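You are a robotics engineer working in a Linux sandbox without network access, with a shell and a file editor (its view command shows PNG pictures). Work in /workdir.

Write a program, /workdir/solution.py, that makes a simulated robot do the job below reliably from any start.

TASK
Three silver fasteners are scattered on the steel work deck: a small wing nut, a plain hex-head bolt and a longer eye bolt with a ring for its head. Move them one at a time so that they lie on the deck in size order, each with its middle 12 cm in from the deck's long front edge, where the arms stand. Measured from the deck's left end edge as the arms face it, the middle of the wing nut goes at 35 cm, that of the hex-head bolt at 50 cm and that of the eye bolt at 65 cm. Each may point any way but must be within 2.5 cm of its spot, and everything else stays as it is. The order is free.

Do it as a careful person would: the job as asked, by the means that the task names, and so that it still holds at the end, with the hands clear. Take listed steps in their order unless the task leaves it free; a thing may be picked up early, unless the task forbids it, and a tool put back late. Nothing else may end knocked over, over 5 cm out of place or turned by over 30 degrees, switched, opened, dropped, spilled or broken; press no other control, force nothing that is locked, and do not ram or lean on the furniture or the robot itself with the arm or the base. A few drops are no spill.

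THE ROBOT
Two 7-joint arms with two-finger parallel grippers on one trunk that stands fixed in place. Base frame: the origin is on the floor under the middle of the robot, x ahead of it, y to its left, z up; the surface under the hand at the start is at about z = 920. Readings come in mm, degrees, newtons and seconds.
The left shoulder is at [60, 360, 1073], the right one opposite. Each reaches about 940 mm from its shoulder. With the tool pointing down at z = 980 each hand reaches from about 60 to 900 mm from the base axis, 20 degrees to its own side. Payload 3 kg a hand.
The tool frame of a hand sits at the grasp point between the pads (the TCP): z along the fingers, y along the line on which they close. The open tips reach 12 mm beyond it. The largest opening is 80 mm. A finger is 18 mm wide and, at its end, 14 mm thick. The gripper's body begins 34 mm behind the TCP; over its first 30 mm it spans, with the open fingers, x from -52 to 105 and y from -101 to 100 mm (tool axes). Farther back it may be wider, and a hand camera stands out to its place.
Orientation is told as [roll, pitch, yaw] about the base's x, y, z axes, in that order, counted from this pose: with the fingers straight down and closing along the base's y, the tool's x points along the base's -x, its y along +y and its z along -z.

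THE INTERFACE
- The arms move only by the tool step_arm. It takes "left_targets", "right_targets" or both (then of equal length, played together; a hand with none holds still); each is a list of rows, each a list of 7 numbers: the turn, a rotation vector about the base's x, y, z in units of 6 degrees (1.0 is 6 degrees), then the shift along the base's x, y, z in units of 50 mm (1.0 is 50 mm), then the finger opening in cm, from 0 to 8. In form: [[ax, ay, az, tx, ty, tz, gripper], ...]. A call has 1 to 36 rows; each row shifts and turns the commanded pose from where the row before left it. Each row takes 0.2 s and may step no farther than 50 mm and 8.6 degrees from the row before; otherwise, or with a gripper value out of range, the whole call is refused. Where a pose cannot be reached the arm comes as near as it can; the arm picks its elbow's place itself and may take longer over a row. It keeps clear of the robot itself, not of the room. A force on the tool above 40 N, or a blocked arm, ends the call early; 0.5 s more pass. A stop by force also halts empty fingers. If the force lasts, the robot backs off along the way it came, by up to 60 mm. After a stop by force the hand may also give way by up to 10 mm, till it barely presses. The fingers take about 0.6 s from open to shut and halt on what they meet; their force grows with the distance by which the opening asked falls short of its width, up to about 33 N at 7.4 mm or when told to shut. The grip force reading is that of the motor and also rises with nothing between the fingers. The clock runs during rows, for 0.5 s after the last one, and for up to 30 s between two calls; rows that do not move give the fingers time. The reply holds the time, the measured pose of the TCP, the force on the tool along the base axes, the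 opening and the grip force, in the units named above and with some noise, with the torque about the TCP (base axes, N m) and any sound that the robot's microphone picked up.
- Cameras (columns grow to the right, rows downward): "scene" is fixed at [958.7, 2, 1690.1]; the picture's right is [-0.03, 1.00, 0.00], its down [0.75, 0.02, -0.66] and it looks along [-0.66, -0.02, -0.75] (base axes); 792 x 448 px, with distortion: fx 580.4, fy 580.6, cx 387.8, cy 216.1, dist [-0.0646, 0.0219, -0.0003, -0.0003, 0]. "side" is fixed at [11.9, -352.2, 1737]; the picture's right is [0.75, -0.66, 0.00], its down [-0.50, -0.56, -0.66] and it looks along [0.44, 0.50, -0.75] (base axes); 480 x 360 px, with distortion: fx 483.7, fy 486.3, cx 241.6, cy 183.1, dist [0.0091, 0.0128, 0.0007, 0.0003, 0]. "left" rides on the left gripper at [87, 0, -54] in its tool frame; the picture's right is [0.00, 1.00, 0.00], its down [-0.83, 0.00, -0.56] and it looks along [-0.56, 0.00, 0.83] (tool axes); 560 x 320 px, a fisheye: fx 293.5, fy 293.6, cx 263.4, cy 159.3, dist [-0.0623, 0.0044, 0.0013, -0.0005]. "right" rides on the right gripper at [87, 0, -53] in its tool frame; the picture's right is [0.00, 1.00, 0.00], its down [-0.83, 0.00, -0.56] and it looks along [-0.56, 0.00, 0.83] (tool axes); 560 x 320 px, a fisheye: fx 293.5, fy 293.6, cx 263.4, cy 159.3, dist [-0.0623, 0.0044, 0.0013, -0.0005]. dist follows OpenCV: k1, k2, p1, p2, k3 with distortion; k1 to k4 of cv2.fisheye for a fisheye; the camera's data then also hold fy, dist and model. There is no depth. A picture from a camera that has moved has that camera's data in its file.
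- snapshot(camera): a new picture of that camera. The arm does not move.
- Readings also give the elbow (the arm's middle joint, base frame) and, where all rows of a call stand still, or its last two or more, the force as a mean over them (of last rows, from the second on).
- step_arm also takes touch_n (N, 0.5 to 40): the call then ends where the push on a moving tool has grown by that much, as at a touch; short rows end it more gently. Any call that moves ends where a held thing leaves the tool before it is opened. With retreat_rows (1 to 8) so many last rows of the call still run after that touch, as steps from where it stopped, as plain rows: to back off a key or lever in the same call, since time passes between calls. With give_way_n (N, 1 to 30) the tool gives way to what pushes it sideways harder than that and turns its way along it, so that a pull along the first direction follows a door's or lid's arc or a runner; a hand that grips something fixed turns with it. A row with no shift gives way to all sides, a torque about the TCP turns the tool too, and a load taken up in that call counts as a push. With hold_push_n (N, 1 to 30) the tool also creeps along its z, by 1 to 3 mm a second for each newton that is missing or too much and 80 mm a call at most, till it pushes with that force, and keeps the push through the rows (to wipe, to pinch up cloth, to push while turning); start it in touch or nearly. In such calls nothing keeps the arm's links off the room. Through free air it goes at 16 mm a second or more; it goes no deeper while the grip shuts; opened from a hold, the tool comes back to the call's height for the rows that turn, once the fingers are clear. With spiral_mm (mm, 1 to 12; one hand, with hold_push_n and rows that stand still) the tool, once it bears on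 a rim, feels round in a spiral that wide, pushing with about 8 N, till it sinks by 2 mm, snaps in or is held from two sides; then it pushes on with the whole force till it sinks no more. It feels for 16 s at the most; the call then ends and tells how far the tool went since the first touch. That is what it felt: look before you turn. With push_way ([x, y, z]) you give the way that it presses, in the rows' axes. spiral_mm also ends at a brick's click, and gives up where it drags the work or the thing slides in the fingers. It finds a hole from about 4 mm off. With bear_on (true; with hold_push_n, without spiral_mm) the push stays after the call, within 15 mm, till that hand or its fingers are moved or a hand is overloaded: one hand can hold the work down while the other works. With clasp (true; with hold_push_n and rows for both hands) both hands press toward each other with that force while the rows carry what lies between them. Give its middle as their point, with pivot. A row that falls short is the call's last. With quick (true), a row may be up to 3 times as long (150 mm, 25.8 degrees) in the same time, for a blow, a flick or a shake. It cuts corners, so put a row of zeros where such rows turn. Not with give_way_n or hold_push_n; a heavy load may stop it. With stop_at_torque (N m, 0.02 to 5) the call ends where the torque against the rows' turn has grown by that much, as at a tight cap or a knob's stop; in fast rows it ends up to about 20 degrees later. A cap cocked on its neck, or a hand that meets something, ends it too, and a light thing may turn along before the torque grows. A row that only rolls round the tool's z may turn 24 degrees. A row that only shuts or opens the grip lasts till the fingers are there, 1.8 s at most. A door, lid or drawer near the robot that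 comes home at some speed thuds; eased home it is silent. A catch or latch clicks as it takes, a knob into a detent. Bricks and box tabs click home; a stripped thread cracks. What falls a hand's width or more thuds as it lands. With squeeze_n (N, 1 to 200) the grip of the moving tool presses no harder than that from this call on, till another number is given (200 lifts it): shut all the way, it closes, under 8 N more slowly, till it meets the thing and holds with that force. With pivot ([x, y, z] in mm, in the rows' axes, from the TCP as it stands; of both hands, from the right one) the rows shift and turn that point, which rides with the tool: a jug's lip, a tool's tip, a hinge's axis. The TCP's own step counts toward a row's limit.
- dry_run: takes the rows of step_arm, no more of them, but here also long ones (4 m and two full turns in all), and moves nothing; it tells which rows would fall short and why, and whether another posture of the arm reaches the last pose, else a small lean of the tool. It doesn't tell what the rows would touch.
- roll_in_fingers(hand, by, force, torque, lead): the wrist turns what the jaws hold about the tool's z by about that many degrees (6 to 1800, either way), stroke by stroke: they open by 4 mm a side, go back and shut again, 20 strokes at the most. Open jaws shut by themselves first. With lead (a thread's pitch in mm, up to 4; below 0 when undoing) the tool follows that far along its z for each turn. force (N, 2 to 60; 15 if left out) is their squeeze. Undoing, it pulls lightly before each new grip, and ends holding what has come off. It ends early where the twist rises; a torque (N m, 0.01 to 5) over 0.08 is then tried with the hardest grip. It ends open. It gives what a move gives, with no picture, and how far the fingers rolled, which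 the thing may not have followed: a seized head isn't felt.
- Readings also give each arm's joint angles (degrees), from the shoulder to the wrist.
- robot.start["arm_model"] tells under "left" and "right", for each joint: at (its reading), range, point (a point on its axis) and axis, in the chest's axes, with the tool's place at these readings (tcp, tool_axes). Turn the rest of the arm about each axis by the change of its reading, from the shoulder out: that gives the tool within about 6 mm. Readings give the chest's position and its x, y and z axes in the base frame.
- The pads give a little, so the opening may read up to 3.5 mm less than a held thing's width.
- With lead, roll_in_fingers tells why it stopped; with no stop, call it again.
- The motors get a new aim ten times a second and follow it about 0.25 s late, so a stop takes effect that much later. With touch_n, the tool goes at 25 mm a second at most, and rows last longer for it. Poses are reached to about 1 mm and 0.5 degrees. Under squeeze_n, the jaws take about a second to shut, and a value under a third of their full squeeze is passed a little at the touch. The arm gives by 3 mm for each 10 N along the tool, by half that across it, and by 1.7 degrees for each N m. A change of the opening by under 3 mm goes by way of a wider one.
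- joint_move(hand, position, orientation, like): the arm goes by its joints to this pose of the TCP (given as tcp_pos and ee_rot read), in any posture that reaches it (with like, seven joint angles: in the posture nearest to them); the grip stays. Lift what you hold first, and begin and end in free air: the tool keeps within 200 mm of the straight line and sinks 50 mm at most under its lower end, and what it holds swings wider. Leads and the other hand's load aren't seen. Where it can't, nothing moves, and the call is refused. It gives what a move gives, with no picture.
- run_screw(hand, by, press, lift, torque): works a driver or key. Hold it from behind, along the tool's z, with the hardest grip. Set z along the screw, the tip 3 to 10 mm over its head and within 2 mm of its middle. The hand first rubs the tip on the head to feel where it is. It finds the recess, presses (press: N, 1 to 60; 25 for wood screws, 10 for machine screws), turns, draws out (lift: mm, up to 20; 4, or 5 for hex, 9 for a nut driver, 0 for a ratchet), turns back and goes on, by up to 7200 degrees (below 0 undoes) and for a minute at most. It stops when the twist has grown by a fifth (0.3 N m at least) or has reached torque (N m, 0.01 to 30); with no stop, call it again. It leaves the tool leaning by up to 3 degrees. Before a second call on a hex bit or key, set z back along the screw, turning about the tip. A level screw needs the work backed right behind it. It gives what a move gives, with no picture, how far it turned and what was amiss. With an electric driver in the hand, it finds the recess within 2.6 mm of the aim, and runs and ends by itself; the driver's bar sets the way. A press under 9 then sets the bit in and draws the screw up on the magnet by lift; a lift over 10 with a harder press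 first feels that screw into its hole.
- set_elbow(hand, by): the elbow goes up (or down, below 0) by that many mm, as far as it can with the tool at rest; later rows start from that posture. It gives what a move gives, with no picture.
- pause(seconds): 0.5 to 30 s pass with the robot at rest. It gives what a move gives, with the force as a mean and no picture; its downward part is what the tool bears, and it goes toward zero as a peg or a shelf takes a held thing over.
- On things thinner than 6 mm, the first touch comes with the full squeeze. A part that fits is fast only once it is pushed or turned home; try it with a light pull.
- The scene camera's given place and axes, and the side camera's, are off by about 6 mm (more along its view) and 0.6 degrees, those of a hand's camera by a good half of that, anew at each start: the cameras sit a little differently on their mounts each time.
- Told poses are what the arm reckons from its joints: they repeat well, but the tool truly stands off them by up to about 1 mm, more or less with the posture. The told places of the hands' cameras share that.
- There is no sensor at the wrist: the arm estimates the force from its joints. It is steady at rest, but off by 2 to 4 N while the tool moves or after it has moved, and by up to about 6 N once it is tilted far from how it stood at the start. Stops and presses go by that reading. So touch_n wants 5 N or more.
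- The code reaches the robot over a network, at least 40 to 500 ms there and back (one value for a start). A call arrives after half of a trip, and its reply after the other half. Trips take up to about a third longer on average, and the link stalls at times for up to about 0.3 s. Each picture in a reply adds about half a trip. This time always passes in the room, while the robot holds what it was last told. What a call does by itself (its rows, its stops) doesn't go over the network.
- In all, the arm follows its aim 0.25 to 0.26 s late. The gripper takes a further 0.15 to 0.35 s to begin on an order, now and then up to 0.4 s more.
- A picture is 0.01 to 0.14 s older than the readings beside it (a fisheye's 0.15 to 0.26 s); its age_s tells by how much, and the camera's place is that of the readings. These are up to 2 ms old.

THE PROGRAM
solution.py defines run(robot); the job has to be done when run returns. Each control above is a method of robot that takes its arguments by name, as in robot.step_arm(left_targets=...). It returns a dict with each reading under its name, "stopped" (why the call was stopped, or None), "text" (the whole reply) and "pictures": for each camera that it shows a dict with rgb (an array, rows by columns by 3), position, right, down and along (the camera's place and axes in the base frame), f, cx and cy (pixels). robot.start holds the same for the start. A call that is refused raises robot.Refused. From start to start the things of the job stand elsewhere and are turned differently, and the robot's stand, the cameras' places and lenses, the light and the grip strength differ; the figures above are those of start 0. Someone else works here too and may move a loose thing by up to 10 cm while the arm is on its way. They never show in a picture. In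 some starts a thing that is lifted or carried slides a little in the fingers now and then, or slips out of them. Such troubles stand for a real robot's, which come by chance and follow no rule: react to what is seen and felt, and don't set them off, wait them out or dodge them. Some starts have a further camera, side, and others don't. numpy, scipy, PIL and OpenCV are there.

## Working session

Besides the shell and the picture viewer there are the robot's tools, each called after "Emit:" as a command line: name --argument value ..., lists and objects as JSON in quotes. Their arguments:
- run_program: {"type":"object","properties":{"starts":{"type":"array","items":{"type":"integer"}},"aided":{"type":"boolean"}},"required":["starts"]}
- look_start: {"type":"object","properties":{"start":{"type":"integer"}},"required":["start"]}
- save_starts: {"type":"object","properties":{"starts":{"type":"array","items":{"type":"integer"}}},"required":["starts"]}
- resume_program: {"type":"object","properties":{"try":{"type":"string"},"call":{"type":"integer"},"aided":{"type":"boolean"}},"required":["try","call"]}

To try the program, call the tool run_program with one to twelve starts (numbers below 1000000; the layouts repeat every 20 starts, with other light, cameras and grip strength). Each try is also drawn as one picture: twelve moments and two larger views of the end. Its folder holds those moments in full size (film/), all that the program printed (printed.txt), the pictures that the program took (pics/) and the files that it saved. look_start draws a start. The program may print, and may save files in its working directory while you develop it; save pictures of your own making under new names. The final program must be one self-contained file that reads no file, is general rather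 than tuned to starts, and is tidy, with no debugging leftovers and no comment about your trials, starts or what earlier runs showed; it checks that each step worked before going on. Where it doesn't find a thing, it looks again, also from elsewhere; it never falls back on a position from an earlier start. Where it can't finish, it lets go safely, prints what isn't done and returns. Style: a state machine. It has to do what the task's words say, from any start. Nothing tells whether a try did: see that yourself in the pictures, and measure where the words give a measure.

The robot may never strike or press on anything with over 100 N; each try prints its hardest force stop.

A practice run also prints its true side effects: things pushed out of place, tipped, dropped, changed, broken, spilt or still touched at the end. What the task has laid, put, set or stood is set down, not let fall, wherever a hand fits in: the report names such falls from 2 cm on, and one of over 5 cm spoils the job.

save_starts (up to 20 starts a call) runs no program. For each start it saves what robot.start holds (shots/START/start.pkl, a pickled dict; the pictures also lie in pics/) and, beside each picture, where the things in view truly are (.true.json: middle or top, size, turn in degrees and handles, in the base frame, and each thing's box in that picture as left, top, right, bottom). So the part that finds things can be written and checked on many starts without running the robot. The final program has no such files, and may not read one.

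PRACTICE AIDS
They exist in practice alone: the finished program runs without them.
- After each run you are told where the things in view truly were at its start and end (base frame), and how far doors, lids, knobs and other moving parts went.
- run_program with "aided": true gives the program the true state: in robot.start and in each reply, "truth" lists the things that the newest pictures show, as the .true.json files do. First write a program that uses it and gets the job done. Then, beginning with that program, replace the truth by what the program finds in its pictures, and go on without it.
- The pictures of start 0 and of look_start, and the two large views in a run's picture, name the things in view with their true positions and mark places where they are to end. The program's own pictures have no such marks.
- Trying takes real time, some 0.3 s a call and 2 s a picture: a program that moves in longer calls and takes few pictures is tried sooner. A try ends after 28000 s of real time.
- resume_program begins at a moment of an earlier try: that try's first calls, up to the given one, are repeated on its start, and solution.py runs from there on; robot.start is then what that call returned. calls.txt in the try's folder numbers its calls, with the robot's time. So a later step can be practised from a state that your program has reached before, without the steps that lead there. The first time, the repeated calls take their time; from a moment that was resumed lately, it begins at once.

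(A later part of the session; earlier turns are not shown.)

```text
chest position: [-0.1, -0.1, 1073.2]
chest axes: [[1.0, -0.0001, 0.0], [0.0001, 1.0, 0.0], [0.0, 0.0, 1.0]]
after {'name': 'bolt', 'centre': [481.0, 107.0, 925.0], 'size': [58.0, 20.0, 17.0], 'yaw': -120.0, 'tilt': 172, 'foot_top_z': [913.0, 938.0]}
== wing nut left {'name': 'wing nut', 'centre': [440.0, -129.0, 930.0], 'size': [38.0, 12.0, 19.0], 'yaw': -90.0, 'tilt': 0, 'foot_top_z': [920.0, 939.0]}
touch left t 97.4 [440.2, -128.8, 932.6] F 1.4 w 30.0 0.0 stopped in row 8 (left hand): the force on the tool changed by as much as was asked; the c []
shut left t 99.4 [440.2, -129.0, 933.4] F 0.6 w 11.8 42.2  []
lift left t 100.8 [439.9, -128.9, 973.0] F -1.1 w 0.0 31.5  []
idth: 80.0
right_grip_force: 0.0
right_joint angles: [7.0, -39.9, -17.4, 142.0, -11.2, 76.9, -4.0]
right_elbow: [-78.0, -402.1, 1365.9]
left joints allow a turn about the tool's z of: [200.0, -160.0]
chest position: [-0.1, -0.1, 1073.2]
chest axes: [[1.0, 0.0, 0.0], [0.0, 1.0, 0.0], [0.0, 0.0, 1.0]]
after {'name': 'wing nut', 'centre': [440.0, -129.0, 930.0], 'size': [38.0, 12.0, 19.0], 'yaw': -90.0, 'tilt': 0, 'foot_top_z': [920.0, 939.0]}
== wing nut left {'name': 'wing nut', 'centre': [440.0, -129.0, 930.0], 'size': [38.0, 12.0, 19.0], 'yaw': -90.0, 'tilt': 0, 'foot_top_z': [920.0, 939.0]}
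touch left t 117.6 [439.8, -129.5, 932.7] F -1.4 w 30.0 0.0 stopped in row 9 (left hand): the force on the tool changed by as much as was asked; the c []
shut left t 119.7 [439.8, -129.4, 932.9] F -1.5 w 11.8 41.9  []
lift left t 121.1 [439.4, -129.1, 972.9] F -0.9 w 11.8 42.3  []
carry left t 125.1 [479.3, 249.7, 972.5] F 0.8 w 11.8 42.0  []
{'name': 'wing nut', 'centre': [479.0, 250.0, 970.0], 'size': [38.0, 12.0, 19.0], 'yaw': -90.0, 'tilt': 0, 'foot_top_z': [960.0, 979.0]}
lower left t 127.3 [479.8, 249.9, 938.4] F 1.0 w 11.5 42.3  []
set left t 129.3 [479.9, 249.8, 935.0] F 0.0 w 11.5 41.8 stopped in row 6 (left hand): the force on the tool changed by as much as was asked; the c []
after {'name': 'wing nut', 'centre': [480.0, 250.0, 930.0], 'size': [38.0, 12.0, 19.0], 'yaw': -90.0, 'tilt': 0, 'foot_top_z': [920.0, 939.0]}

start 3: the program ran to its end; ended at 120 s after 74 calls; force stops 1, the hardest at 40 N; side effects: none; picture: runs/003_start3/film.png
truly, at the start (base frame, mm): wing nut middle [423.0, -117.0, 930.0], turned -90.0 degrees; steel deck top [720.0, -150.0, 920.0], turned -90.0 degrees; bolt middle [540.0, 286.0, 929.0], turned -90.0 degrees; eye bolt middle [575.0, 111.0, 924.0], turned -90.0 degrees; aluminium offcut middle [665.0, -150.0, 923.0], turned -110.0 degrees; aluminium offcut middle [675.0, -235.0, 923.0], turned -60.0 degrees; aluminium offcut middle [715.0, -160.0, 923.0], turned -85.0 degrees; aluminium test panel middle [740.0, 40.0, 931.0], turned -87.0 degrees; gas nozzle middle [791.0, -212.0, 932.0], turned -132.0 degrees; pliers middle [672.0, -372.0, 928.0], turned -85.0 degrees; wire brush middle [690.0, 350.0, 940.0], turned -82.0 degrees; torch trigger middle [813.0, -369.0, 935.0], slid to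 -0.0 (shut 0.0, open 5.0); welding torch middle [804.0, -347.0, 933.0], turned -132.0 degrees; scouring pad middle [810.0, 340.0, 925.0], turned -78.0 degrees
truly, at the end (base frame, mm): wing nut middle [480.0, 249.0, 930.0], turned -90.0 degrees; steel deck top [720.0, -150.0, 920.0], turned -90.0 degrees; bolt middle [480.0, 100.0, 929.0], turned -85.0 degrees; eye bolt middle [480.0, -46.0, 924.0], turned -90.0 degrees; aluminium offcut middle [665.0, -150.0, 923.0], turned -110.0 degrees; aluminium offcut middle [715.0, -160.0, 923.0], turned -85.0 degrees; aluminium offcut middle [675.0, -235.0, 923.0], turned -60.0 degrees; aluminium test panel middle [740.0, 40.0, 931.0], turned -87.0 degrees; pliers middle [672.0, -372.0, 928.0], turned -85.0 degrees; gas nozzle middle [791.0, -212.0, 932.0], turned -132.0 degrees; wire brush middle [690.0, 350.0, 940.0], turned -82.0 degrees
truly, parts that move: torch trigger slides from 0 (shut) to 5 (open) mm: -0 at the start, -0 to -0 on the way, -0 at the end
2.5 w 8.3 42.0  []
carry left t 43.7 [480.3, 99.8, 972.4] F -1.4 w 8.3 42.2  []
{'name': 'bolt', 'centre': [480.0, 100.0, 968.0], 'size': [58.0, 20.0, 17.0], 'yaw': -85.0, 'tilt': 0, 'foot_top_z': [959.0, 977.0]}
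lower left t 46.6 [480.6, 99.8, 937.6] F 0.8 w 8.3 41.7  []
set left t 48.7 [480.9, 99.6, 933.2] F 3.8 w 8.3 42.2  []
after {'name': 'bolt', 'centre': [480.0, 100.0, 929.0], 'size': [58.0, 20.0, 17.0], 'yaw': -85.0, 'tilt': 0, 'foot_top_z': [920.0, 937.0]}
== wing nut left {'name': 'wing nut', 'centre': [423.0, -117.0, 930.0], 'size': [38.0, 12.0, 19.0], 'yaw': -90.0, 'tilt': 0, 'foot_top_z': [920.0, 939.0]}
touch left t 70.5 [422.4, -116.8, 932.8] F -0.3 w 29.6 0.1 stopped in row 9 (left hand): the force on the tool changed by as much as was asked; the c []
shut left t 73.3 [422.4, -116.7, 933.1] F 0.0 w 11.7 42.2  []
lift left t 75.0 [422.4, -115.9, 973.2] F -2.1 w 11.7 41.7  []
carry left t 79.2 [479.5, 249.6, 973.0] F -1.1 w 11.7 41.8  []
{'name': 'wing nut', 'centre': [479.0, 249.0, 969.0], 'size': [38.0, 12.0, 19.0], 'yaw': -90.0, 'tilt': 0, 'foot_top_z': [960.0, 979.0]}
lower left t 82.0 [479.4, 249.4, 937.9] F 1.2 w 11.7 41.9  []
set left t 84.4 [479.6, 249.3, 933.1] F 2.7 w 11.7 42.1 stopped in row 6 (left hand): the force on the tool changed by as much as was asked; the c []
after {'name': 'wing nut', 'centre': [480.0, 249.0, 930.0], 'size': [38.0, 12.0, 19.0], 'yaw': -90.0, 'tilt': 0, 'foot_top_z': [920.0, 939.0]}
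== eye bolt left {'name': 'eye bolt', 'centre': [575.0, 111.0, 924.0], 'size': [85.0, 32.0, 8.0], 'yaw': -90.0, 'tilt': 0, 'foot_top_z': [920.0, 928.0]}
touch left t 103.7 [575.1, 106.8, 933.0] F 1.0 w 30.4 0.0 stopped in row 8 (left hand): the force on the tool changed by as much as was asked; the c []
shut left t 106.3 [575.1, 106.8, 933.1] F 0.9 w 6.2 42.4  []
lift left t 108.0 [574.4, 106.7, 973.0] F -0.6 w 6.2 41.4  []
carry left t 110.7 [480.2, -50.2, 973.1] F -1.1 w 6.2 42.0  []
{'name': 'eye bolt', 'centre': [480.0, -46.0, 964.0], 'size': [85.0, 32.0, 8.0], 'yaw': -90.0, 'tilt': 0, 'foot_top_z': [960.0, 968.0]}
lower left t 113.5 [480.4, -50.4, 937.9] F 0.1 w 6.2 41.9  []
set left t 115.6 [480.3, -50.3, 933.1] F 1.9 w 6.2 41.8  []
None left t 117.1 [480.1, -50.1, 933.1] F 0.1 w 16.4 0.0 stopped in row 1 (left hand): the force on the tool passed its limit at 40 N (the readings []
after {'name': 'eye bolt', 'centre': [480.0, -46.0, 924.0], 'size': [85.0, 32.0, 8.0], 'yaw': -90.0, 'tilt': 0, 'foot_top_z': [920.0, 928.0]}

start 4: the program ran to its end; ended at 106 s after 66 calls; force stops 1, the hardest at 40 N; side effects: none; picture: runs/003_start4/film.png
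truly, at the start (base frame, mm): wing nut middle [551.0, -29.0, 930.0], turned -90.0 degrees; steel deck top [770.0, -250.0, 920.0], turned -90.0 degrees; bolt middle [678.0, 221.0, 929.0], turned -90.0 degrees; eye bolt middle [670.0, -5.0, 924.0], turned -90.0 degrees; wire brush middle [740.0, 250.0, 940.0], turned -82.0 degrees; aluminium offcut middle [715.0, -250.0, 923.0], turned -110.0 degrees; aluminium test panel middle [790.0, -60.0, 931.0], turned -87.0 degrees; aluminium offcut middle [765.0, -260.0, 923.0], turned -85.0 degrees; aluminium offcut middle [725.0, -335.0, 923.0], turned -60.0 degrees; scouring pad middle [860.0, 240.0, 925.0], turned -78.0 degrees; gas nozzle middle [841.0, -311.0, 932.0], turned -132.0 degrees; pliers middle [722.0, -472.0, 928.0], turned -85.0 degrees
truly, at the end (base frame, mm): wing nut middle [531.0, 150.0, 930.0], turned -90.0 degrees; steel deck top [770.0, -250.0, 920.0], turned -90.0 degrees; bolt middle [530.0, 0.0, 929.0], turned -91.0 degrees; eye bolt middle [530.0, -145.0, 924.0], turned -90.0 degrees; aluminium test panel middle [790.0, -60.0, 931.0], turned -87.0 degrees; wire brush middle [740.0, 250.0, 940.0], turned -82.0 degrees; aluminium offcut middle [715.0, -250.0, 923.0], turned -110.0 degrees; aluminium offcut middle [765.0, -260.0, 923.0], turned -85.0 degrees; pliers middle [722.0, -472.0, 928.0], turned -85.0 degrees; aluminium offcut middle [725.0, -335.0, 923.0], turned -60.0 degrees; scouring pad middle [860.0, 240.0, 925.0], turned -78.0 degrees
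29.4, 972.0] F -0.9 w 11.9 31.0  []
carry left t 30.7 [530.5, 149.4, 971.4] F 0.1 w 11.9 29.7  []
{'name': 'wing nut', 'centre': [531.0, 150.0, 968.0], 'size': [38.0, 12.0, 19.0], 'yaw': -90.0, 'tilt': 0, 'foot_top_z': [959.0, 978.0]}
lower left t 33.3 [530.5, 149.4, 936.1] F 0.6 w 11.9 30.1  []
set left t 35.5 [530.8, 149.2, 932.5] F 0.6 w 11.9 29.7 stopped in row 6 (left hand): the force on the tool changed by as much as was asked; the c []
after {'name': 'wing nut', 'centre': [531.0, 150.0, 930.0], 'size': [38.0, 12.0, 19.0], 'yaw': -90.0, 'tilt': 0, 'foot_top_z': [920.0, 939.0]}
== eye bolt right {'name': 'eye bolt', 'centre': [670.0, -5.0, 924.0], 'size': [85.0, 32.0, 8.0], 'yaw': -90.0, 'tilt': 0, 'foot_top_z': [920.0, 928.0]}
touch right t 57.8 [670.2, -9.2, 933.1] F 0.7 w 30.2 0.1 stopped in row 7 (right hand): the force on the tool changed by as much as was asked; the  []
shut right t 60.2 [670.3, -9.1, 933.1] F 0.4 w 6.5 30.1  []
lift right t 61.8 [670.3, -9.7, 973.1] F -1.4 w 6.5 30.0  []
carry right t 64.4 [530.3, -150.1, 973.9] F -0.8 w 6.5 30.1  []
{'name': 'eye bolt', 'centre': [530.0, -145.0, 965.0], 'size': [85.0, 32.0, 8.0], 'yaw': -90.0, 'tilt': 0, 'foot_top_z': [961.0, 969.0]}
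lower right t 67.0 [530.3, -149.7, 938.5] F -0.2 w 6.5 30.0  []
set right t 69.0 [530.5, -149.7, 932.9] F 0.3 w 6.5 30.1  []
after {'name': 'eye bolt', 'centre': [530.0, -145.0, 924.0], 'size': [85.0, 32.0, 8.0], 'yaw': -90.0, 'tilt': 0, 'foot_top_z': [920.0, 928.0]}
== bolt left {'name': 'bolt', 'centre': [678.0, 221.0, 929.0], 'size': [58.0, 20.0, 17.0], 'yaw': -90.0, 'tilt': 0, 'foot_top_z': [920.0, 937.0]}
touch left t 90.7 [678.4, 220.2, 931.6] F 0.7 w 29.4 0.1 stopped in row 9 (left hand): the force on the tool changed by as much as was asked; the c []
shut left t 93.0 [678.3, 220.3, 931.6] F 0.9 w 8.4 30.0  []
lift left t 94.7 [678.0, 220.6, 971.9] F -0.5 w 8.4 30.4  []
carry left t 97.8 [529.2, -1.1, 971.7] F 1.3 w 8.4 30.1  []
{'name': 'bolt', 'centre': [529.0, 0.0, 969.0], 'size': [58.0, 20.0, 17.0], 'yaw': -91.0, 'tilt': 0, 'foot_top_z': [960.0, 978.0]}
lower left t 100.5 [529.5, -0.4, 936.7] F 0.8 w 8.4 29.7  []
set left t 102.5 [529.9, -0.4, 931.5] F 1.3 w 8.4 29.7  []
None left t 103.7 [530.0, -0.3, 931.4] F 1.3 w 21.3 0.0 stopped in row 1 (left hand): the force on the tool passed its limit at 40 N (the readings []
after {'name': 'bolt', 'centre': [530.0, 0.0, 929.0], 'size': [58.0, 20.0, 17.0], 'yaw': -91.0, 'tilt': 0, 'foot_top_z': [920.0, 937.0]}

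start 5: the program ran to its end; ended at 116 s after 79 calls; force stops 0; side effects: none; picture: runs/003_start5/film.png
truly, at the start (base frame, mm): wing nut middle [487.0, -163.0, 930.0], turned -90.0 degrees; steel deck top [670.0, -200.0, 920.0], turned -90.0 degrees; bolt middle [477.0, 194.0, 929.0], turned -90.0 degrees; eye bolt middle [548.0, 107.0, 924.0], turned -90.0 degrees; wire brush middle [640.0, 300.0, 940.0], turned -82.0 degrees; aluminium offcut middle [615.0, -200.0, 923.0], turned -110.0 degrees; aluminium offcut middle [665.0, -210.0, 923.0], turned -85.0 degrees; aluminium offcut middle [625.0, -285.0, 923.0], turned -60.0 degrees; gas nozzle middle [741.0, -262.0, 932.0], turned -132.0 degrees; aluminium test panel middle [690.0, -10.0, 931.0], turned -87.0 degrees; pliers middle [622.0, -422.0, 928.0], turned -85.0 degrees; scouring pad middle [760.0, 290.0, 925.0], turned -78.0 degrees; torch trigger middle [763.0, -419.0, 935.0], slid to -0.0 (shut 0.0, open 5.0); welding torch middle [754.0, -397.0, 933.0], turned -132.0 degrees; sponge middle [830.0, 410.0, 936.0]; nozzle reamer middle [914.0, -234.0, 929.0], turned -86.0 degrees
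truly, at the end (base frame, mm): wing nut middle [431.0, 192.0, 930.0], turned -91.0 degrees; steel deck top [670.0, -200.0, 920.0], turned -90.0 degrees; bolt middle [430.0, 50.0, 929.0], turned -92.0 degrees; eye bolt middle [430.0, -96.0, 924.0], turned -90.0 degrees; aluminium offcut middle [615.0, -200.0, 923.0], turned -110.0 degrees; aluminium offcut middle [665.0, -210.0, 923.0], turned -85.0 degrees; aluminium offcut middle [625.0, -285.0, 923.0], turned -60.0 degrees; aluminium test panel middle [690.0, -10.0, 931.0], turned -87.0 degrees; gas nozzle middle [741.0, -262.0, 932.0], turned -132.0 degrees; wire brush middle [640.0, 300.0, 940.0], turned -82.0 degrees; pliers middle [622.0, -422.0, 928.0], turned -85.0 degrees
truly, parts that move: torch trigger slides from 0 (shut) to 5 (open) mm: -0 at the start, -0 to -0 on the way, -0 at the end
 t 55.8 [445.7, 100.6, 973.2] F -0.4 w 0.0 30.1 stopped in row 13 (right hand): the held thing left the tool; the commanded pose is now th []
 -248.9, 1356.1]
right joints allow a turn about the tool's z of: [160.0, -200.0]
chest position: [-0.0, 1.3, 1073.2]
chest axes: [[1.0, 0.0001, 0.0], [-0.0001, 1.0, -0.0011], [0.0, 0.0011, 1.0]]
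stopped in row 13 (right hand): the held thing left the tool; the commanded pose is now the measured one
after {'name': 'wing nut', 'centre': [463.0, -8.0, 930.0], 'size': [38.0, 12.0, 19.0], 'yaw': -90.0, 'tilt': 0, 'foot_top_z': [920.0, 939.0]}
== wing nut left {'name': 'wing nut', 'centre': [463.0, -8.0, 930.0], 'size': [38.0, 12.0, 19.0], 'yaw': -90.0, 'tilt': 0, 'foot_top_z': [920.0, 939.0]}
touch left t 76.0 [463.1, -8.0, 932.3] F 0.2 w 29.9 0.1 stopped in row 8 (left hand): the force on the tool changed by as much as was asked; the c []
shut left t 77.9 [463.1, -8.4, 933.4] F 2.1 w 11.7 41.4  []
lift left t 79.3 [462.5, -8.0, 973.0] F 0.1 w 11.7 40.4  []
carry left t 82.0 [430.3, 200.3, 972.3] F 0.0 w 0.0 31.7  []
: 29.9
right_grip_force: 0.0
right_joint angles: [-2.9, -38.4, -9.6, 142.2, -6.2, 76.0, -8.9]
right_elbow: [-73.0, -367.1, 1371.1]
left joints allow a turn about the tool's z of: [140.0, -230.0]
chest position: [0.0, 0.1, 1073.0]
chest axes: [[1.0, 0.0001, 0.0], [-0.0001, 1.0, 0.0], [0.0, 0.0, 1.0]]
after {'name': 'wing nut', 'centre': [431.0, 192.0, 930.0], 'size': [38.0, 12.0, 19.0], 'yaw': -91.0, 'tilt': 0, 'foot_top_z': [920.0, 939.0]}
== eye bolt right {'name': 'eye bolt', 'centre': [548.0, 107.0, 924.0], 'size': [85.0, 32.0, 8.0], 'yaw': -90.0, 'tilt': 0, 'foot_top_z': [920.0, 928.0]}
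touch right t 102.2 [548.0, 103.4, 932.2] F 1.3 w 29.8 0.1 stopped in row 8 (right hand): the force on the tool changed by as much as was asked; the  []
shut right t 104.5 [548.0, 103.6, 933.3] F 0.0 w 6.3 41.0  []
lift right t 105.9 [548.2, 102.8, 972.7] F -1.6 w 6.3 41.3  []
carry right t 108.8 [429.9, -99.9, 971.3] F 0.2 w 6.3 41.1  []
{'name': 'eye bolt', 'centre': [430.0, -96.0, 962.0], 'size': [85.0, 32.0, 8.0], 'yaw': -90.0, 'tilt': 0, 'foot_top_z': [958.0, 966.0]}
lower right t 111.1 [429.8, -99.4, 936.9] F 0.5 w 6.3 40.7  []
set right t 113.0 [430.2, -99.3, 933.3] F 0.8 w 6.3 40.8 stopped in row 6 (right hand): the force on the tool changed by as much as was asked; the  []
after {'name': 'eye bolt', 'centre': [430.0, -96.0, 924.0], 'size': [85.0, 32.0, 8.0], 'yaw': -90.0, 'tilt': 0, 'foot_top_z': [920.0, 928.0]}

start 6: the program ran to its end; ended at 105 s after 66 calls; force stops 0; side effects: none; picture: runs/003_start6/film.png
truly, at the start (base frame, mm): wing nut middle [530.0, -138.0, 930.0], turned -90.0 degrees; steel deck top [720.0, -250.0, 920.0], turned -90.0 degrees; bolt middle [501.0, 221.0, 929.0], turned -90.0 degrees; eye bolt middle [539.0, 15.0, 924.0], turned -90.0 degrees; aluminium offcut middle [665.0, -250.0, 923.0], turned -110.0 degrees; aluminium offcut middle [715.0, -260.0, 923.0], turned -85.0 degrees; aluminium offcut middle [675.0, -335.0, 923.0], turned -60.0 degrees; aluminium test panel middle [740.0, -60.0, 931.0], turned -87.0 degrees; gas nozzle middle [791.0, -312.0, 932.0], turned -132.0 degrees; wire brush middle [690.0, 250.0, 940.0], turned -82.0 degrees; pliers middle [672.0, -472.0, 928.0], turned -85.0 degrees; torch trigger middle [813.0, -469.0, 935.0], slid to -0.0 (shut 0.0, open 5.0);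 scouring pad middle [810.0, 240.0, 925.0], turned -78.0 degrees; welding torch middle [804.0, -447.0, 933.0], turned -132.0 degrees; nozzle reamer middle [964.0, -284.0, 929.0], turned -86.0 degrees; aluminium test panel middle [950.0, -40.0, 931.0], turned -94.0 degrees
truly, at the end (base frame, mm): wing nut middle [480.0, 152.0, 930.0], turned -90.0 degrees; steel deck top [720.0, -250.0, 920.0], turned -90.0 degrees; bolt middle [480.0, -1.0, 929.0], turned -91.0 degrees; eye bolt middle [481.0, -146.0, 924.0], turned -90.0 degrees; aluminium test panel middle [740.0, -60.0, 931.0], turned -87.0 degrees; wire brush middle [690.0, 250.0, 940.0], turned -82.0 degrees; aluminium offcut middle [665.0, -250.0, 923.0], turned -110.0 degrees; pliers middle [672.0, -472.0, 928.0], turned -85.0 degrees; aluminium offcut middle [715.0, -260.0, 923.0], turned -85.0 degrees; aluminium offcut middle [675.0, -335.0, 923.0], turned -60.0 degrees; scouring pad middle [810.0, 240.0, 925.0], turned -78.0 degrees
truly, parts that move: torch trigger slides from 0 (shut) to 5 (open) mm: -0 at the start, -0 to -0 on the way, -0 at the end
t 25.3 [530.0, -138.7, 932.4] F 0.0 w 30.2 0.0 stopped in row 9 (right hand): the force on the tool changed by as much as was asked; the  []
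shut right t 27.8 [530.0, -138.7, 932.4] F -0.4 w 11.9 42.9  []
lift right t 29.4 [530.4, -138.7, 973.1] F -2.7 w 11.9 42.7  []
carry right t 32.8 [479.4, 150.6, 971.6] F 0.5 w 11.9 43.1  []
{'name': 'wing nut', 'centre': [480.0, 151.0, 969.0], 'size': [38.0, 12.0, 19.0], 'yaw': -90.0, 'tilt': 0, 'foot_top_z': [959.0, 979.0]}
lower right t 35.6 [479.7, 150.5, 936.4] F -0.9 w 11.9 43.1  []
set right t 37.6 [480.0, 151.1, 932.3] F 2.8 w 11.9 42.7  []
after {'name': 'wing nut', 'centre': [480.0, 152.0, 930.0], 'size': [38.0, 12.0, 19.0], 'yaw': -90.0, 'tilt': 0, 'foot_top_z': [920.0, 939.0]}
== eye bolt right {'name': 'eye bolt', 'centre': [539.0, 15.0, 924.0], 'size': [85.0, 32.0, 8.0], 'yaw': -90.0, 'tilt': 0, 'foot_top_z': [920.0, 928.0]}
touch right t 58.8 [539.2, 11.5, 932.3] F 1.3 w 30.2 0.0 stopped in row 8 (right hand): the force on the tool changed by as much as was asked; the  []
shut right t 61.2 [538.7, 11.3, 932.8] F 1.0 w 6.3 43.4  []
lift right t 62.9 [538.3, 10.8, 972.4] F -1.9 w 6.3 43.4  []
carry right t 65.3 [480.3, -149.6, 972.8] F -1.9 w 6.3 42.9  []
{'name': 'eye bolt', 'centre': [480.0, -146.0, 964.0], 'size': [85.0, 32.0, 8.0], 'yaw': -90.0, 'tilt': 0, 'foot_top_z': [960.0, 968.0]}
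lower right t 68.0 [480.3, -149.7, 937.9] F -0.3 w 6.3 43.2  []
set right t 70.0 [480.9, -149.8, 932.6] F 2.9 w 6.3 42.7  []
after {'name': 'eye bolt', 'centre': [481.0, -146.0, 924.0], 'size': [85.0, 32.0, 8.0], 'yaw': -90.0, 'tilt': 0, 'foot_top_z': [920.0, 928.0]}
== bolt left {'name': 'bolt', 'centre': [501.0, 221.0, 929.0], 'size': [58.0, 20.0, 17.0], 'yaw': -90.0, 'tilt': 0, 'foot_top_z': [920.0, 937.0]}
touch left t 89.5 [501.2, 221.1, 932.5] F 0.5 w 30.1 0.0 stopped in row 7 (left hand): the force on the tool changed by as much as was asked; the c []
shut left t 92.1 [501.2, 221.1, 932.5] F -0.2 w 8.5 43.0  []
lift left t 93.8 [501.1, 221.1, 972.9] F -2.5 w 8.5 42.7  []
carry left t 96.6 [479.9, -0.4, 973.1] F -0.6 w 8.5 43.4  []
{'name': 'bolt', 'centre': [479.0, 0.0, 969.0], 'size': [58.0, 20.0, 17.0], 'yaw': -91.0, 'tilt': 1, 'foot_top_z': [960.0, 978.0]}
lower left t 99.3 [480.3, -0.1, 938.2] F -1.0 w 8.3 42.8  []
set left t 101.3 [480.4, -0.4, 932.6] F 0.9 w 8.3 43.4  []
after {'name': 'bolt', 'centre': [480.0, -1.0, 929.0], 'size': [58.0, 20.0, 17.0], 'yaw': -91.0, 'tilt': 0, 'foot_top_z': [920.0, 937.0]}

start 7: the program ran to its end; ended at 93 s after 66 calls; force stops 2, the hardest at 40 N; side effects: none; picture: runs/003_start7/film.png
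truly, at the start (base frame, mm): wing nut middle [557.0, -22.0, 930.0], turned -90.0 degrees; steel deck top [720.0, -150.0, 920.0], turned -90.0 degrees; bolt middle [551.0, 198.0, 929.0], turned -90.0 degrees; eye bolt middle [618.0, 106.0, 924.0], turned -90.0 degrees; aluminium offcut middle [665.0, -150.0, 923.0], turned -110.0 degrees; aluminium offcut middle [675.0, -235.0, 923.0], turned -60.0 degrees; aluminium offcut middle [715.0, -160.0, 923.0], turned -85.0 degrees; gas nozzle middle [791.0, -212.0, 932.0], turned -132.0 degrees; pliers middle [672.0, -372.0, 928.0], turned -85.0 degrees; aluminium test panel middle [740.0, 40.0, 931.0], turned -87.0 degrees; torch trigger middle [813.0, -369.0, 935.0], slid to -0.0 (shut 0.0, open 5.0); wire brush middle [690.0, 350.0, 940.0], turned -82.0 degrees; welding torch middle [804.0, -347.0, 933.0], turned -132.0 degrees; nozzle reamer middle [964.0, -184.0, 929.0], turned -86.0 degrees; scouring pad middle [810.0, 340.0, 925.0], turned -78.0 degrees; aluminium test panel middle [950.0, 60.0, 931.0], turned -94.0 degrees
truly, at the end (base frame, mm): wing nut middle [480.0, 250.0, 930.0], turned -90.0 degrees; steel deck top [720.0, -150.0, 920.0], turned -90.0 degrees; bolt middle [480.0, 100.0, 929.0], turned -91.0 degrees; eye bolt middle [480.0, -45.0, 924.0], turned -90.0 degrees; aluminium offcut middle [665.0, -150.0, 923.0], turned -110.0 degrees; aluminium offcut middle [715.0, -160.0, 923.0], turned -85.0 degrees; aluminium offcut middle [675.0, -235.0, 923.0], turned -60.0 degrees; aluminium test panel middle [740.0, 40.0, 931.0], turned -87.0 degrees; gas nozzle middle [791.0, -212.0, 932.0], turned -132.0 degrees; pliers middle [672.0, -372.0, 928.0], turned -85.0 degrees; wire brush middle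 [690.0, 350.0, 940.0], turned -82.0 degrees
truly, parts that move: torch trigger slides from 0 (shut) to 5 (open) mm: -0 at the start, -0 to -0 on the way, -0 at the end
F -0.4 w 8.8 21.8  []
{'name': 'bolt', 'centre': [480.0, 100.0, 968.0], 'size': [58.0, 20.0, 17.0], 'yaw': -91.0, 'tilt': 1, 'foot_top_z': [959.0, 977.0]}
lower left t 29.4 [480.7, 100.2, 937.3] F 0.4 w 8.8 21.9  []
set left t 31.4 [481.0, 99.8, 932.6] F 3.4 w 8.8 22.4  []
None left t 32.5 [479.9, 100.0, 932.4] F 0.0 w 29.0 2.0 stopped in row 1 (left hand): the force on the tool passed its limit at 40 N (the readings []
after {'name': 'bolt', 'centre': [480.0, 100.0, 929.0], 'size': [58.0, 20.0, 17.0], 'yaw': -91.0, 'tilt': 0, 'foot_top_z': [920.0, 937.0]}
== wing nut left {'name': 'wing nut', 'centre': [557.0, -22.0, 930.0], 'size': [38.0, 12.0, 19.0], 'yaw': -90.0, 'tilt': 0, 'foot_top_z': [920.0, 939.0]}
touch left t 47.3 [557.3, -22.3, 932.8] F 0.0 w 30.5 0.1 stopped in row 9 (left hand): the force on the tool changed by as much as was asked; the c []
shut left t 49.5 [557.3, -22.3, 932.7] F -0.7 w 12.0 21.1  []
lift left t 51.1 [556.6, -22.3, 972.5] F -1.5 w 12.0 22.2  []
carry left t 54.4 [480.1, 250.1, 973.0] F -0.5 w 12.0 21.7  []
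{'name': 'wing nut', 'centre': [480.0, 250.0, 970.0], 'size': [38.0, 12.0, 19.0], 'yaw': -90.0, 'tilt': 0, 'foot_top_z': [960.0, 979.0]}
lower left t 56.8 [479.9, 249.9, 937.3] F 0.7 w 12.0 22.1  []
set left t 58.8 [480.0, 250.0, 932.4] F 2.2 w 12.0 21.7  []
after {'name': 'wing nut', 'centre': [480.0, 250.0, 930.0], 'size': [38.0, 12.0, 19.0], 'yaw': -90.0, 'tilt': 0, 'foot_top_z': [920.0, 939.0]}
== eye bolt right {'name': 'eye bolt', 'centre': [618.0, 106.0, 924.0], 'size': [85.0, 32.0, 8.0], 'yaw': -90.0, 'tilt': 0, 'foot_top_z': [920.0, 928.0]}
touch right t 78.9 [617.8, 101.6, 932.4] F 0.8 w 29.5 0.0 stopped in row 8 (right hand): the force on the tool changed by as much as was asked; the  []
shut right t 81.1 [617.9, 101.5, 932.3] F 0.7 w 6.5 21.7  []
lift right t 82.6 [617.3, 101.6, 973.0] F -1.6 w 6.5 22.3  []
carry right t 85.3 [479.9, -49.4, 971.5] F 0.4 w 6.5 22.0  []
{'name': 'eye bolt', 'centre': [480.0, -45.0, 963.0], 'size': [85.0, 32.0, 8.0], 'yaw': -90.0, 'tilt': 0, 'foot_top_z': [959.0, 968.0]}
lower right t 87.9 [480.5, -49.6, 936.6] F 0.5 w 6.5 22.1  []
set right t 89.8 [480.0, -49.6, 932.2] F 3.0 w 6.5 21.9  []
None right t 91.0 [480.9, -49.7, 932.2] F -0.2 w 25.5 0.1 stopped in row 1 (right hand): the force on the tool passed its limit at 40 N (the reading []
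after {'name': 'eye bolt', 'centre': [480.0, -45.0, 924.0], 'size': [85.0, 32.0, 8.0], 'yaw': -90.0, 'tilt': 0, 'foot_top_z': [920.0, 928.0]}

start 8: the program ran to its end; ended at 153 s after 98 calls; force stops 0; side effects: none; picture: runs/003_start8/film.png
truly, at the start (base frame, mm): wing nut middle [527.0, -313.0, 930.0], turned -90.0 degrees; steel deck top [770.0, -200.0, 920.0], turned -90.0 degrees; bolt middle [657.0, 84.0, 929.0], turned -90.0 degrees; eye bolt middle [640.0, -46.0, 924.0], turned -90.0 degrees; wire brush middle [740.0, 300.0, 940.0], turned -82.0 degrees; aluminium offcut middle [715.0, -200.0, 923.0], turned -110.0 degrees; scouring pad middle [860.0, 290.0, 925.0], turned -78.0 degrees; aluminium offcut middle [725.0, -285.0, 923.0], turned -60.0 degrees; aluminium offcut middle [765.0, -210.0, 923.0], turned -85.0 degrees; pliers middle [722.0, -422.0, 928.0], turned -85.0 degrees; aluminium test panel middle [790.0, -10.0, 931.0], turned -87.0 degrees; sponge middle [930.0, 410.0, 936.0]; gas nozzle middle [841.0, -262.0, 932.0], turned -132.0 degrees; spray bottle trigger middle [1038.0, 185.0, 1145.0], turned to -0.0 degrees (shut 0.0, open 20.0); spray bottle middle [1050.0, 220.0, 1055.0], turned 70.0 degrees
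truly, at the end (base frame, mm): wing nut middle [530.0, 200.0, 930.0], turned -90.0 degrees; steel deck top [770.0, -200.0, 920.0], turned -90.0 degrees; bolt middle [530.0, 50.0, 929.0], turned -91.0 degrees; eye bolt middle [531.0, -95.0, 924.0], turned -103.0 degrees; aluminium test panel middle [790.0, -10.0, 931.0], turned -87.0 degrees; wire brush middle [740.0, 300.0, 940.0], turned -82.0 degrees; aluminium offcut middle [715.0, -200.0, 923.0], turned -110.0 degrees; aluminium offcut middle [765.0, -210.0, 923.0], turned -85.0 degrees; pliers middle [722.0, -422.0, 928.0], turned -85.0 degrees; aluminium offcut middle [725.0, -285.0, 923.0], turned -60.0 degrees; scouring pad middle [860.0, 290.0, 925.0], turned -78.0 degrees
truly, parts that move: spray bottle trigger turns from 0 (shut) to 20 (open) degrees: -0 at the start, -0 to -0 on the way, -0 at the end; torch trigger slides from 0 (shut) to 5 (open) mm: -0 at the start, -0 to -0 on the way, -0 at the end
 82.1 [526.6, -313.2, 972.2] F -0.3 w 12.0 27.3  []
carry right t 86.6 [528.9, 104.9, 972.1] F -1.1 w 0.0 22.1 stopped in row 19 (right hand): the held thing left the tool; the commanded pose is now th []
9, 1323.0]
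right joints allow a turn about the tool's z of: [170.0, -190.0]
chest position: [0.0, 0.7, 1072.9]
chest axes: [[1.0, 0.0001, -0.0001], [-0.0001, 1.0, -0.0008], [0.0001, 0.0008, 1.0]]
stopped in row 19 (right hand): the held thing left the tool; the commanded pose is now the measured one
after {'name': 'wing nut', 'centre': [529.0, -4.0, 930.0], 'size': [38.0, 12.0, 19.0], 'yaw': -90.0, 'tilt': 0, 'foot_top_z': [920.0, 939.0]}
== wing nut left {'name': 'wing nut', 'centre': [529.0, -4.0, 930.0], 'size': [38.0, 12.0, 19.0], 'yaw': -90.0, 'tilt': 0, 'foot_top_z': [920.0, 939.0]}
touch left t 109.3 [529.3, -3.6, 932.2] F 2.7 w 30.0 0.1 stopped in row 8 (left hand): the force on the tool changed by as much as was asked; the c []
shut left t 111.7 [529.4, -3.6, 932.8] F 3.1 w 12.0 27.5  []
lift left t 113.3 [528.8, -3.7, 972.3] F -0.1 w 12.0 27.7  []
carry left t 116.2 [530.1, 199.9, 972.5] F 0.1 w 12.0 27.6  []
{'name': 'wing nut', 'centre': [530.0, 200.0, 968.0], 'size': [38.0, 12.0, 19.0], 'yaw': -90.0, 'tilt': 0, 'foot_top_z': [958.0, 978.0]}
lower left t 118.8 [530.0, 199.7, 937.8] F 1.3 w 12.0 28.6  []
set left t 121.1 [530.2, 199.7, 934.2] F 1.4 w 12.0 28.2 stopped in row 6 (left hand): the force on the tool changed by as much as was asked; the c []
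after {'name': 'wing nut', 'centre': [530.0, 200.0, 930.0], 'size': [38.0, 12.0, 19.0], 'yaw': -90.0, 'tilt': 0, 'foot_top_z': [920.0, 939.0]}
== bolt left {'name': 'bolt', 'centre': [657.0, 84.0, 929.0], 'size': [58.0, 20.0, 17.0], 'yaw': -90.0, 'tilt': 0, 'foot_top_z': [920.0, 937.0]}
touch left t 138.1 [657.0, 84.3, 932.0] F 2.0 w 29.8 0.1 stopped in row 9 (left hand): the force on the tool changed by as much as was asked; the c []
shut left t 140.6 [657.1, 84.4, 932.0] F 1.3 w 8.6 27.4  []
lift left t 142.2 [656.7, 84.2, 972.5] F -0.3 w 8.6 28.0  []
carry left t 144.4 [530.1, 50.5, 971.7] F 0.3 w 8.4 27.9  []
{'name': 'bolt', 'centre': [530.0, 50.0, 968.0], 'size': [58.0, 20.0, 17.0], 'yaw': -91.0, 'tilt': 0, 'foot_top_z': [959.0, 977.0]}
lower left t 147.1 [530.4, 50.5, 936.9] F 1.2 w 8.4 27.8  []
set left t 149.1 [530.5, 50.1, 932.2] F 4.0 w 8.4 28.3  []
after {'name': 'bolt', 'centre': [530.0, 50.0, 929.0], 'size': [58.0, 20.0, 17.0], 'yaw': -91.0, 'tilt': 0, 'foot_top_z': [920.0, 937.0]}

start 9: the program ran to its end; ended at 118 s after 74 calls; force stops 0; side effects: none; picture: runs/003_start9/film.png
truly, at the start (base frame, mm): wing nut middle [479.0, -126.0, 930.0], turned -90.0 degrees; steel deck top [770.0, -250.0, 920.0], turned -90.0 degrees; bolt middle [557.0, 248.0, 929.0], turned -90.0 degrees; eye bolt middle [672.0, 84.0, 924.0], turned -90.0 degrees; aluminium offcut middle [715.0, -250.0, 923.0], turned -110.0 degrees; wire brush middle [740.0, 250.0, 940.0], turned -82.0 degrees; aluminium offcut middle [765.0, -260.0, 923.0], turned -85.0 degrees; aluminium offcut middle [725.0, -335.0, 923.0], turned -60.0 degrees; aluminium test panel middle [790.0, -60.0, 931.0], turned -87.0 degrees; gas nozzle middle [841.0, -312.0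, 932.0], turned -132.0 degrees; pliers middle [722.0, -472.0, 928.0], turned -85.0 degrees; scouring pad middle [860.0, 240.0, 925.0], turned -78.0 degrees
truly, at the end (base frame, mm): wing nut middle [529.0, 150.0, 930.0], turned -79.0 degrees; steel deck top [770.0, -250.0, 920.0], turned -90.0 degrees; bolt middle [530.0, 0.0, 929.0], turned -91.0 degrees; eye bolt middle [530.0, -146.0, 924.0], turned -90.0 degrees; aluminium offcut middle [715.0, -250.0, 923.0], turned -110.0 degrees; aluminium offcut middle [765.0, -260.0, 923.0], turned -85.0 degrees; aluminium offcut middle [725.0, -335.0, 923.0], turned -60.0 degrees; aluminium test panel middle [790.0, -60.0, 931.0], turned -87.0 degrees; gas nozzle middle [841.0, -312.0, 932.0], turned -132.0 degrees; pliers middle [722.0, -472.0, 928.0], turned -85.0 degrees; wire brush middle [740.0, 250.0, 940.0], turned -82.0 degrees
': -91.0, 'tilt': 1, 'foot_top_z': [959.0, 977.0]}
lower left t 34.6 [530.3, -0.1, 936.6] F 0.2 w 8.6 38.7  []
set left t 36.9 [530.6, -0.2, 932.6] F 0.2 w 8.6 38.5 stopped in row 6 (left hand): the force on the tool changed by as much as was asked; the c []
after {'name': 'bolt', 'centre': [530.0, 0.0, 929.0], 'size': [58.0, 20.0, 17.0], 'yaw': -91.0, 'tilt': 0, 'foot_top_z': [920.0, 937.0]}
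== wing nut right {'name': 'wing nut', 'centre': [479.0, -126.0, 930.0], 'size': [38.0, 12.0, 19.0], 'yaw': -90.0, 'tilt': 0, 'foot_top_z': [920.0, 939.0]}
MOVED {'name': 'wing nut', 'centre': [440.0, -186.0, 930.0], 'size': [38.0, 12.0, 19.0], 'yaw': -79.0, 'tilt': 0, 'foot_top_z': [920.0, 939.0]}
== wing nut right {'name': 'wing nut', 'centre': [440.0, -186.0, 930.0], 'size': [38.0, 12.0, 19.0], 'yaw': -79.0, 'tilt': 0, 'foot_top_z': [920.0, 939.0]}
touch right t 71.1 [440.2, -186.2, 932.6] F -0.7 w 30.0 0.0 stopped in row 9 (right hand): the force on the tool changed by as much as was asked; the  []
shut right t 73.7 [439.9, -185.8, 933.0] F 0.3 w 11.9 38.9  []
lift right t 75.3 [439.8, -185.6, 973.2] F -1.8 w 11.9 38.5  []
carry right t 79.1 [528.8, 150.2, 972.8] F -0.9 w 11.9 39.2  []
{'name': 'wing nut', 'centre': [529.0, 150.0, 970.0], 'size': [38.0, 12.0, 19.0], 'yaw': -79.0, 'tilt': 0, 'foot_top_z': [960.0, 979.0]}
lower right t 81.8 [528.9, 150.2, 938.2] F 0.3 w 11.9 38.9  []
set right t 83.8 [529.0, 150.4, 933.0] F 1.7 w 11.9 39.0  []
after {'name': 'wing nut', 'centre': [529.0, 150.0, 930.0], 'size': [38.0, 12.0, 19.0], 'yaw': -79.0, 'tilt': 0, 'foot_top_z': [920.0, 939.0]}
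== eye bolt right {'name': 'eye bolt', 'centre': [672.0, 84.0, 924.0], 'size': [85.0, 32.0, 8.0], 'yaw': -90.0, 'tilt': 0, 'foot_top_z': [920.0, 928.0]}
touch right t 101.9 [671.8, 80.6, 932.8] F 2.6 w 30.4 0.1 stopped in row 8 (right hand): the force on the tool changed by as much as was asked; the  []
shut right t 104.4 [671.8, 80.6, 933.3] F 1.0 w 6.3 38.8  []
lift right t 106.0 [671.7, 80.4, 973.2] F -2.4 w 6.3 39.1  []
carry right t 109.2 [529.5, -149.5, 973.2] F -0.1 w 6.3 39.2  []
{'name': 'eye bolt', 'centre': [530.0, -146.0, 964.0], 'size': [85.0, 32.0, 8.0], 'yaw': -90.0, 'tilt': 0, 'foot_top_z': [960.0, 968.0]}
lower right t 111.9 [530.3, -148.9, 937.9] F 0.2 w 6.3 39.1  []
set right t 113.9 [530.3, -148.7, 933.0] F 3.1 w 6.3 39.0  []
after {'name': 'eye bolt', 'centre': [530.0, -146.0, 924.0], 'size': [85.0, 32.0, 8.0], 'yaw': -90.0, 'tilt': 0, 'foot_top_z': [920.0, 928.0]}
```

```bash
cd /workdir
grep -E '^(==|after|lift|carry|MOVED|MISS)' runs/003_start1/printed.txt | cut -c1-170; grep -hE 'MOVED|MISS' runs/003_*/printed.txt | cut -c1-200; grep -h -i -E 'thud|sound|hear' runs/003_*/printed.txt | head; ls runs/003_start1
```

```text
== eye bolt right {'name': 'eye bolt', 'centre': [521.0, 64.0, 924.0], 'size': [85.0, 32.0, 8.0], 'yaw': -90.0, 'tilt': 0, 'foot_top_z': [920.0, 928.0]}
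lift right t 23.6 [521.6, 59.9, 972.7] F -0.3 w 0.0 25.7  []
after {'name': 'eye bolt', 'centre': [529.0, 49.0, 924.0], 'size': [85.0, 32.0, 8.0], 'yaw': -71.0, 'tilt': 0, 'foot_top_z': [920.0, 928.0]}
== eye bolt right {'name': 'eye bolt', 'centre': [529.0, 49.0, 924.0], 'size': [85.0, 32.0, 8.0], 'yaw': -71.0, 'tilt': 0, 'foot_top_z': [920.0, 928.0]}
lift right t 43.8 [531.0, 45.2, 973.1] F -0.9 w 0.0 27.7  []
after {'name': 'eye bolt', 'centre': [531.0, 46.0, 924.0], 'size': [85.0, 32.0, 8.0], 'yaw': -69.0, 'tilt': 0, 'foot_top_z': [920.0, 928.0]}
== eye bolt right {'name': 'eye bolt', 'centre': [531.0, 46.0, 924.0], 'size': [85.0, 32.0, 8.0], 'yaw': -69.0, 'tilt': 0, 'foot_top_z': [920.0, 928.0]}
lift right t 62.9 [532.5, 42.1, 972.5] F -3.0 w 6.4 36.4  []
carry right t 65.7 [430.3, -100.6, 972.4] F -0.1 w 0.0 28.1 stopped in row 9 (right hand): the held thing left the tool; the commanded pose is now the []
after {'name': 'eye bolt', 'centre': [467.0, -47.0, 924.0], 'size': [85.0, 32.0, 8.0], 'yaw': -65.0, 'tilt': 0, 'foot_top_z': [920.0, 928.0]}
== eye bolt right {'name': 'eye bolt', 'centre': [467.0, -47.0, 924.0], 'size': [85.0, 32.0, 8.0], 'yaw': -65.0, 'tilt': 0, 'foot_top_z': [920.0, 928.0]}
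lift right t 83.6 [468.6, -50.8, 972.4] F 0.2 w 6.4 35.3  []
carry right t 85.0 [430.1, -100.2, 972.6] F -0.9 w 6.4 35.8  []
after {'name': 'eye bolt', 'centre': [429.0, -96.0, 924.0], 'size': [85.0, 32.0, 8.0], 'yaw': -65.0, 'tilt': 0, 'foot_top_z': [920.0, 928.0]}
== bolt left {'name': 'bolt', 'centre': [371.0, 231.0, 929.0], 'size': [58.0, 20.0, 17.0], 'yaw': -90.0, 'tilt': 0, 'foot_top_z': [920.0, 937.0]}
lift left t 109.1 [370.6, 230.7, 973.8] F 0.2 w 8.5 35.9  []
carry left t 111.5 [430.5, 49.6, 972.2] F 1.9 w 0.0 27.8  []
after {'name': 'bolt', 'centre': [414.0, 91.0, 929.0], 'size': [58.0, 20.0, 17.0], 'yaw': -91.0, 'tilt': 0, 'foot_top_z': [920.0, 937.0]}
== bolt left {'name': 'bolt', 'centre': [414.0, 91.0, 929.0], 'size': [58.0, 20.0, 17.0], 'yaw': -91.0, 'tilt': 0, 'foot_top_z': [920.0, 937.0]}
lift left t 131.6 [413.5, 91.0, 973.2] F 2.0 w 8.5 36.4  []
carry left t 132.8 [430.6, 50.1, 972.2] F 0.4 w 8.5 36.1  []
after {'name': 'bolt', 'centre': [430.0, 51.0, 929.0], 'size': [58.0, 20.0, 17.0], 'yaw': -92.0, 'tilt': 0, 'foot_top_z': [920.0, 937.0]}
== wing nut right {'name': 'wing nut', 'centre': [560.0, -140.0, 930.0], 'size': [38.0, 12.0, 19.0], 'yaw': -90.0, 'tilt': 0, 'foot_top_z': [920.0, 939.0]}
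lift right t 158.0 [559.6, -140.8, 972.9] F -0.7 w 0.0 27.5  []
after {'name': 'wing nut', 'centre': [564.0, -140.0, 930.0], 'size': [38.0, 12.0, 19.0], 'yaw': -90.0, 'tilt': 0, 'foot_top_z': [920.0, 939.0]}
MOVED {'name': 'bolt', 'centre': [469.0, 325.0, 929.0], 'size': [58.0, 20.0, 17.0], 'yaw': -109.0, 'tilt': 0, 'foot_top_z': [920.0, 937.0]}
MOVED {'name': 'bolt', 'centre': [494.0, 252.0, 929.0], 'size': [58.0, 20.0, 17.0], 'yaw': -84.0, 'tilt': 0, 'foot_top_z': [920.0, 937.0]}
MOVED {'name': 'wing nut', 'centre': [440.0, -186.0, 930.0], 'size': [38.0, 12.0, 19.0], 'yaw': -79.0, 'tilt': 0, 'foot_top_z': [920.0, 939.0]}
calls.txt
film
film.png
log.pkl
pics
printed.txt
solution.py
```

```bash
cd /workdir; cat > dev/v0.py <<'E'
import numpy as np,cv2,pickle
def project(pic,P):
    q=(P-pic['position'])@np.array([pic['right'],pic['down'],pic['along']]).T
    r=np.hypot(q[...,0],q[...,1])+1e-9; t=np.arctan2(r,q[...,2]); k=pic['dist']; t2=t*t
    d=t*(1+t2*(k[0]+t2*(k[1]+t2*(k[2]+t2*k[3]))))/r
    return pic['cx']+pic['f']*q[...,0]*d,pic['cy']+pic['fy']*q[...,1]*d
def ortho(pic,x0,x1,y0,y1,res,z=920):
    X,Y=np.meshgrid(np.arange(x0,x1,res),np.arange(y0,y1,res),indexing='ij')
    u,v=project(pic,np.dstack([X,Y,np.full(X.shape,z)]))
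    return cv2.remap(pic['rgb'],u.astype('f4'),v.astype('f4'),cv2.INTER_CUBIC)
if __name__=='__main__':
    rows=[]
    for s in (4,7):
        L=pickle.load(open(f'runs/003_start{s}/log.pkl','rb'))
        im=[ortho(e['pic'],200,780,-600,750,1.7) for e in L[:6]]
        rows.append(np.vstack([np.hstack([im[i+1],im[i]]) for i in (0,2,4)]))
    cv2.imwrite('dev/a.png',rows[0][:,:,::-1])
    # close-ups
    rows=[]
    for s in range(1,10):
        L=pickle.load(open(f'runs/003_start{s}/log.pkl','rb')); r=[]
        for name in ('wing nut','bolt','eye bolt'):
            for tag in ('survey','near','hover','low'):
                es=[e for e in L if e['tag']==tag+' '+name] or [L[3]]
                e=es[0]; c=e['truth'][name]['centre']
                r.append(ortho(e['pic'],c[0]-35,c[0]+35,c[1]-50,c[1]+50,0.8,925))
        rows.append(np.hstack(r))
    cv2.imwrite('dev/b.png',np.vstack(rows)[:,:,::-1])
E
python3 dev/v0.py
```

```text
(no output)
```

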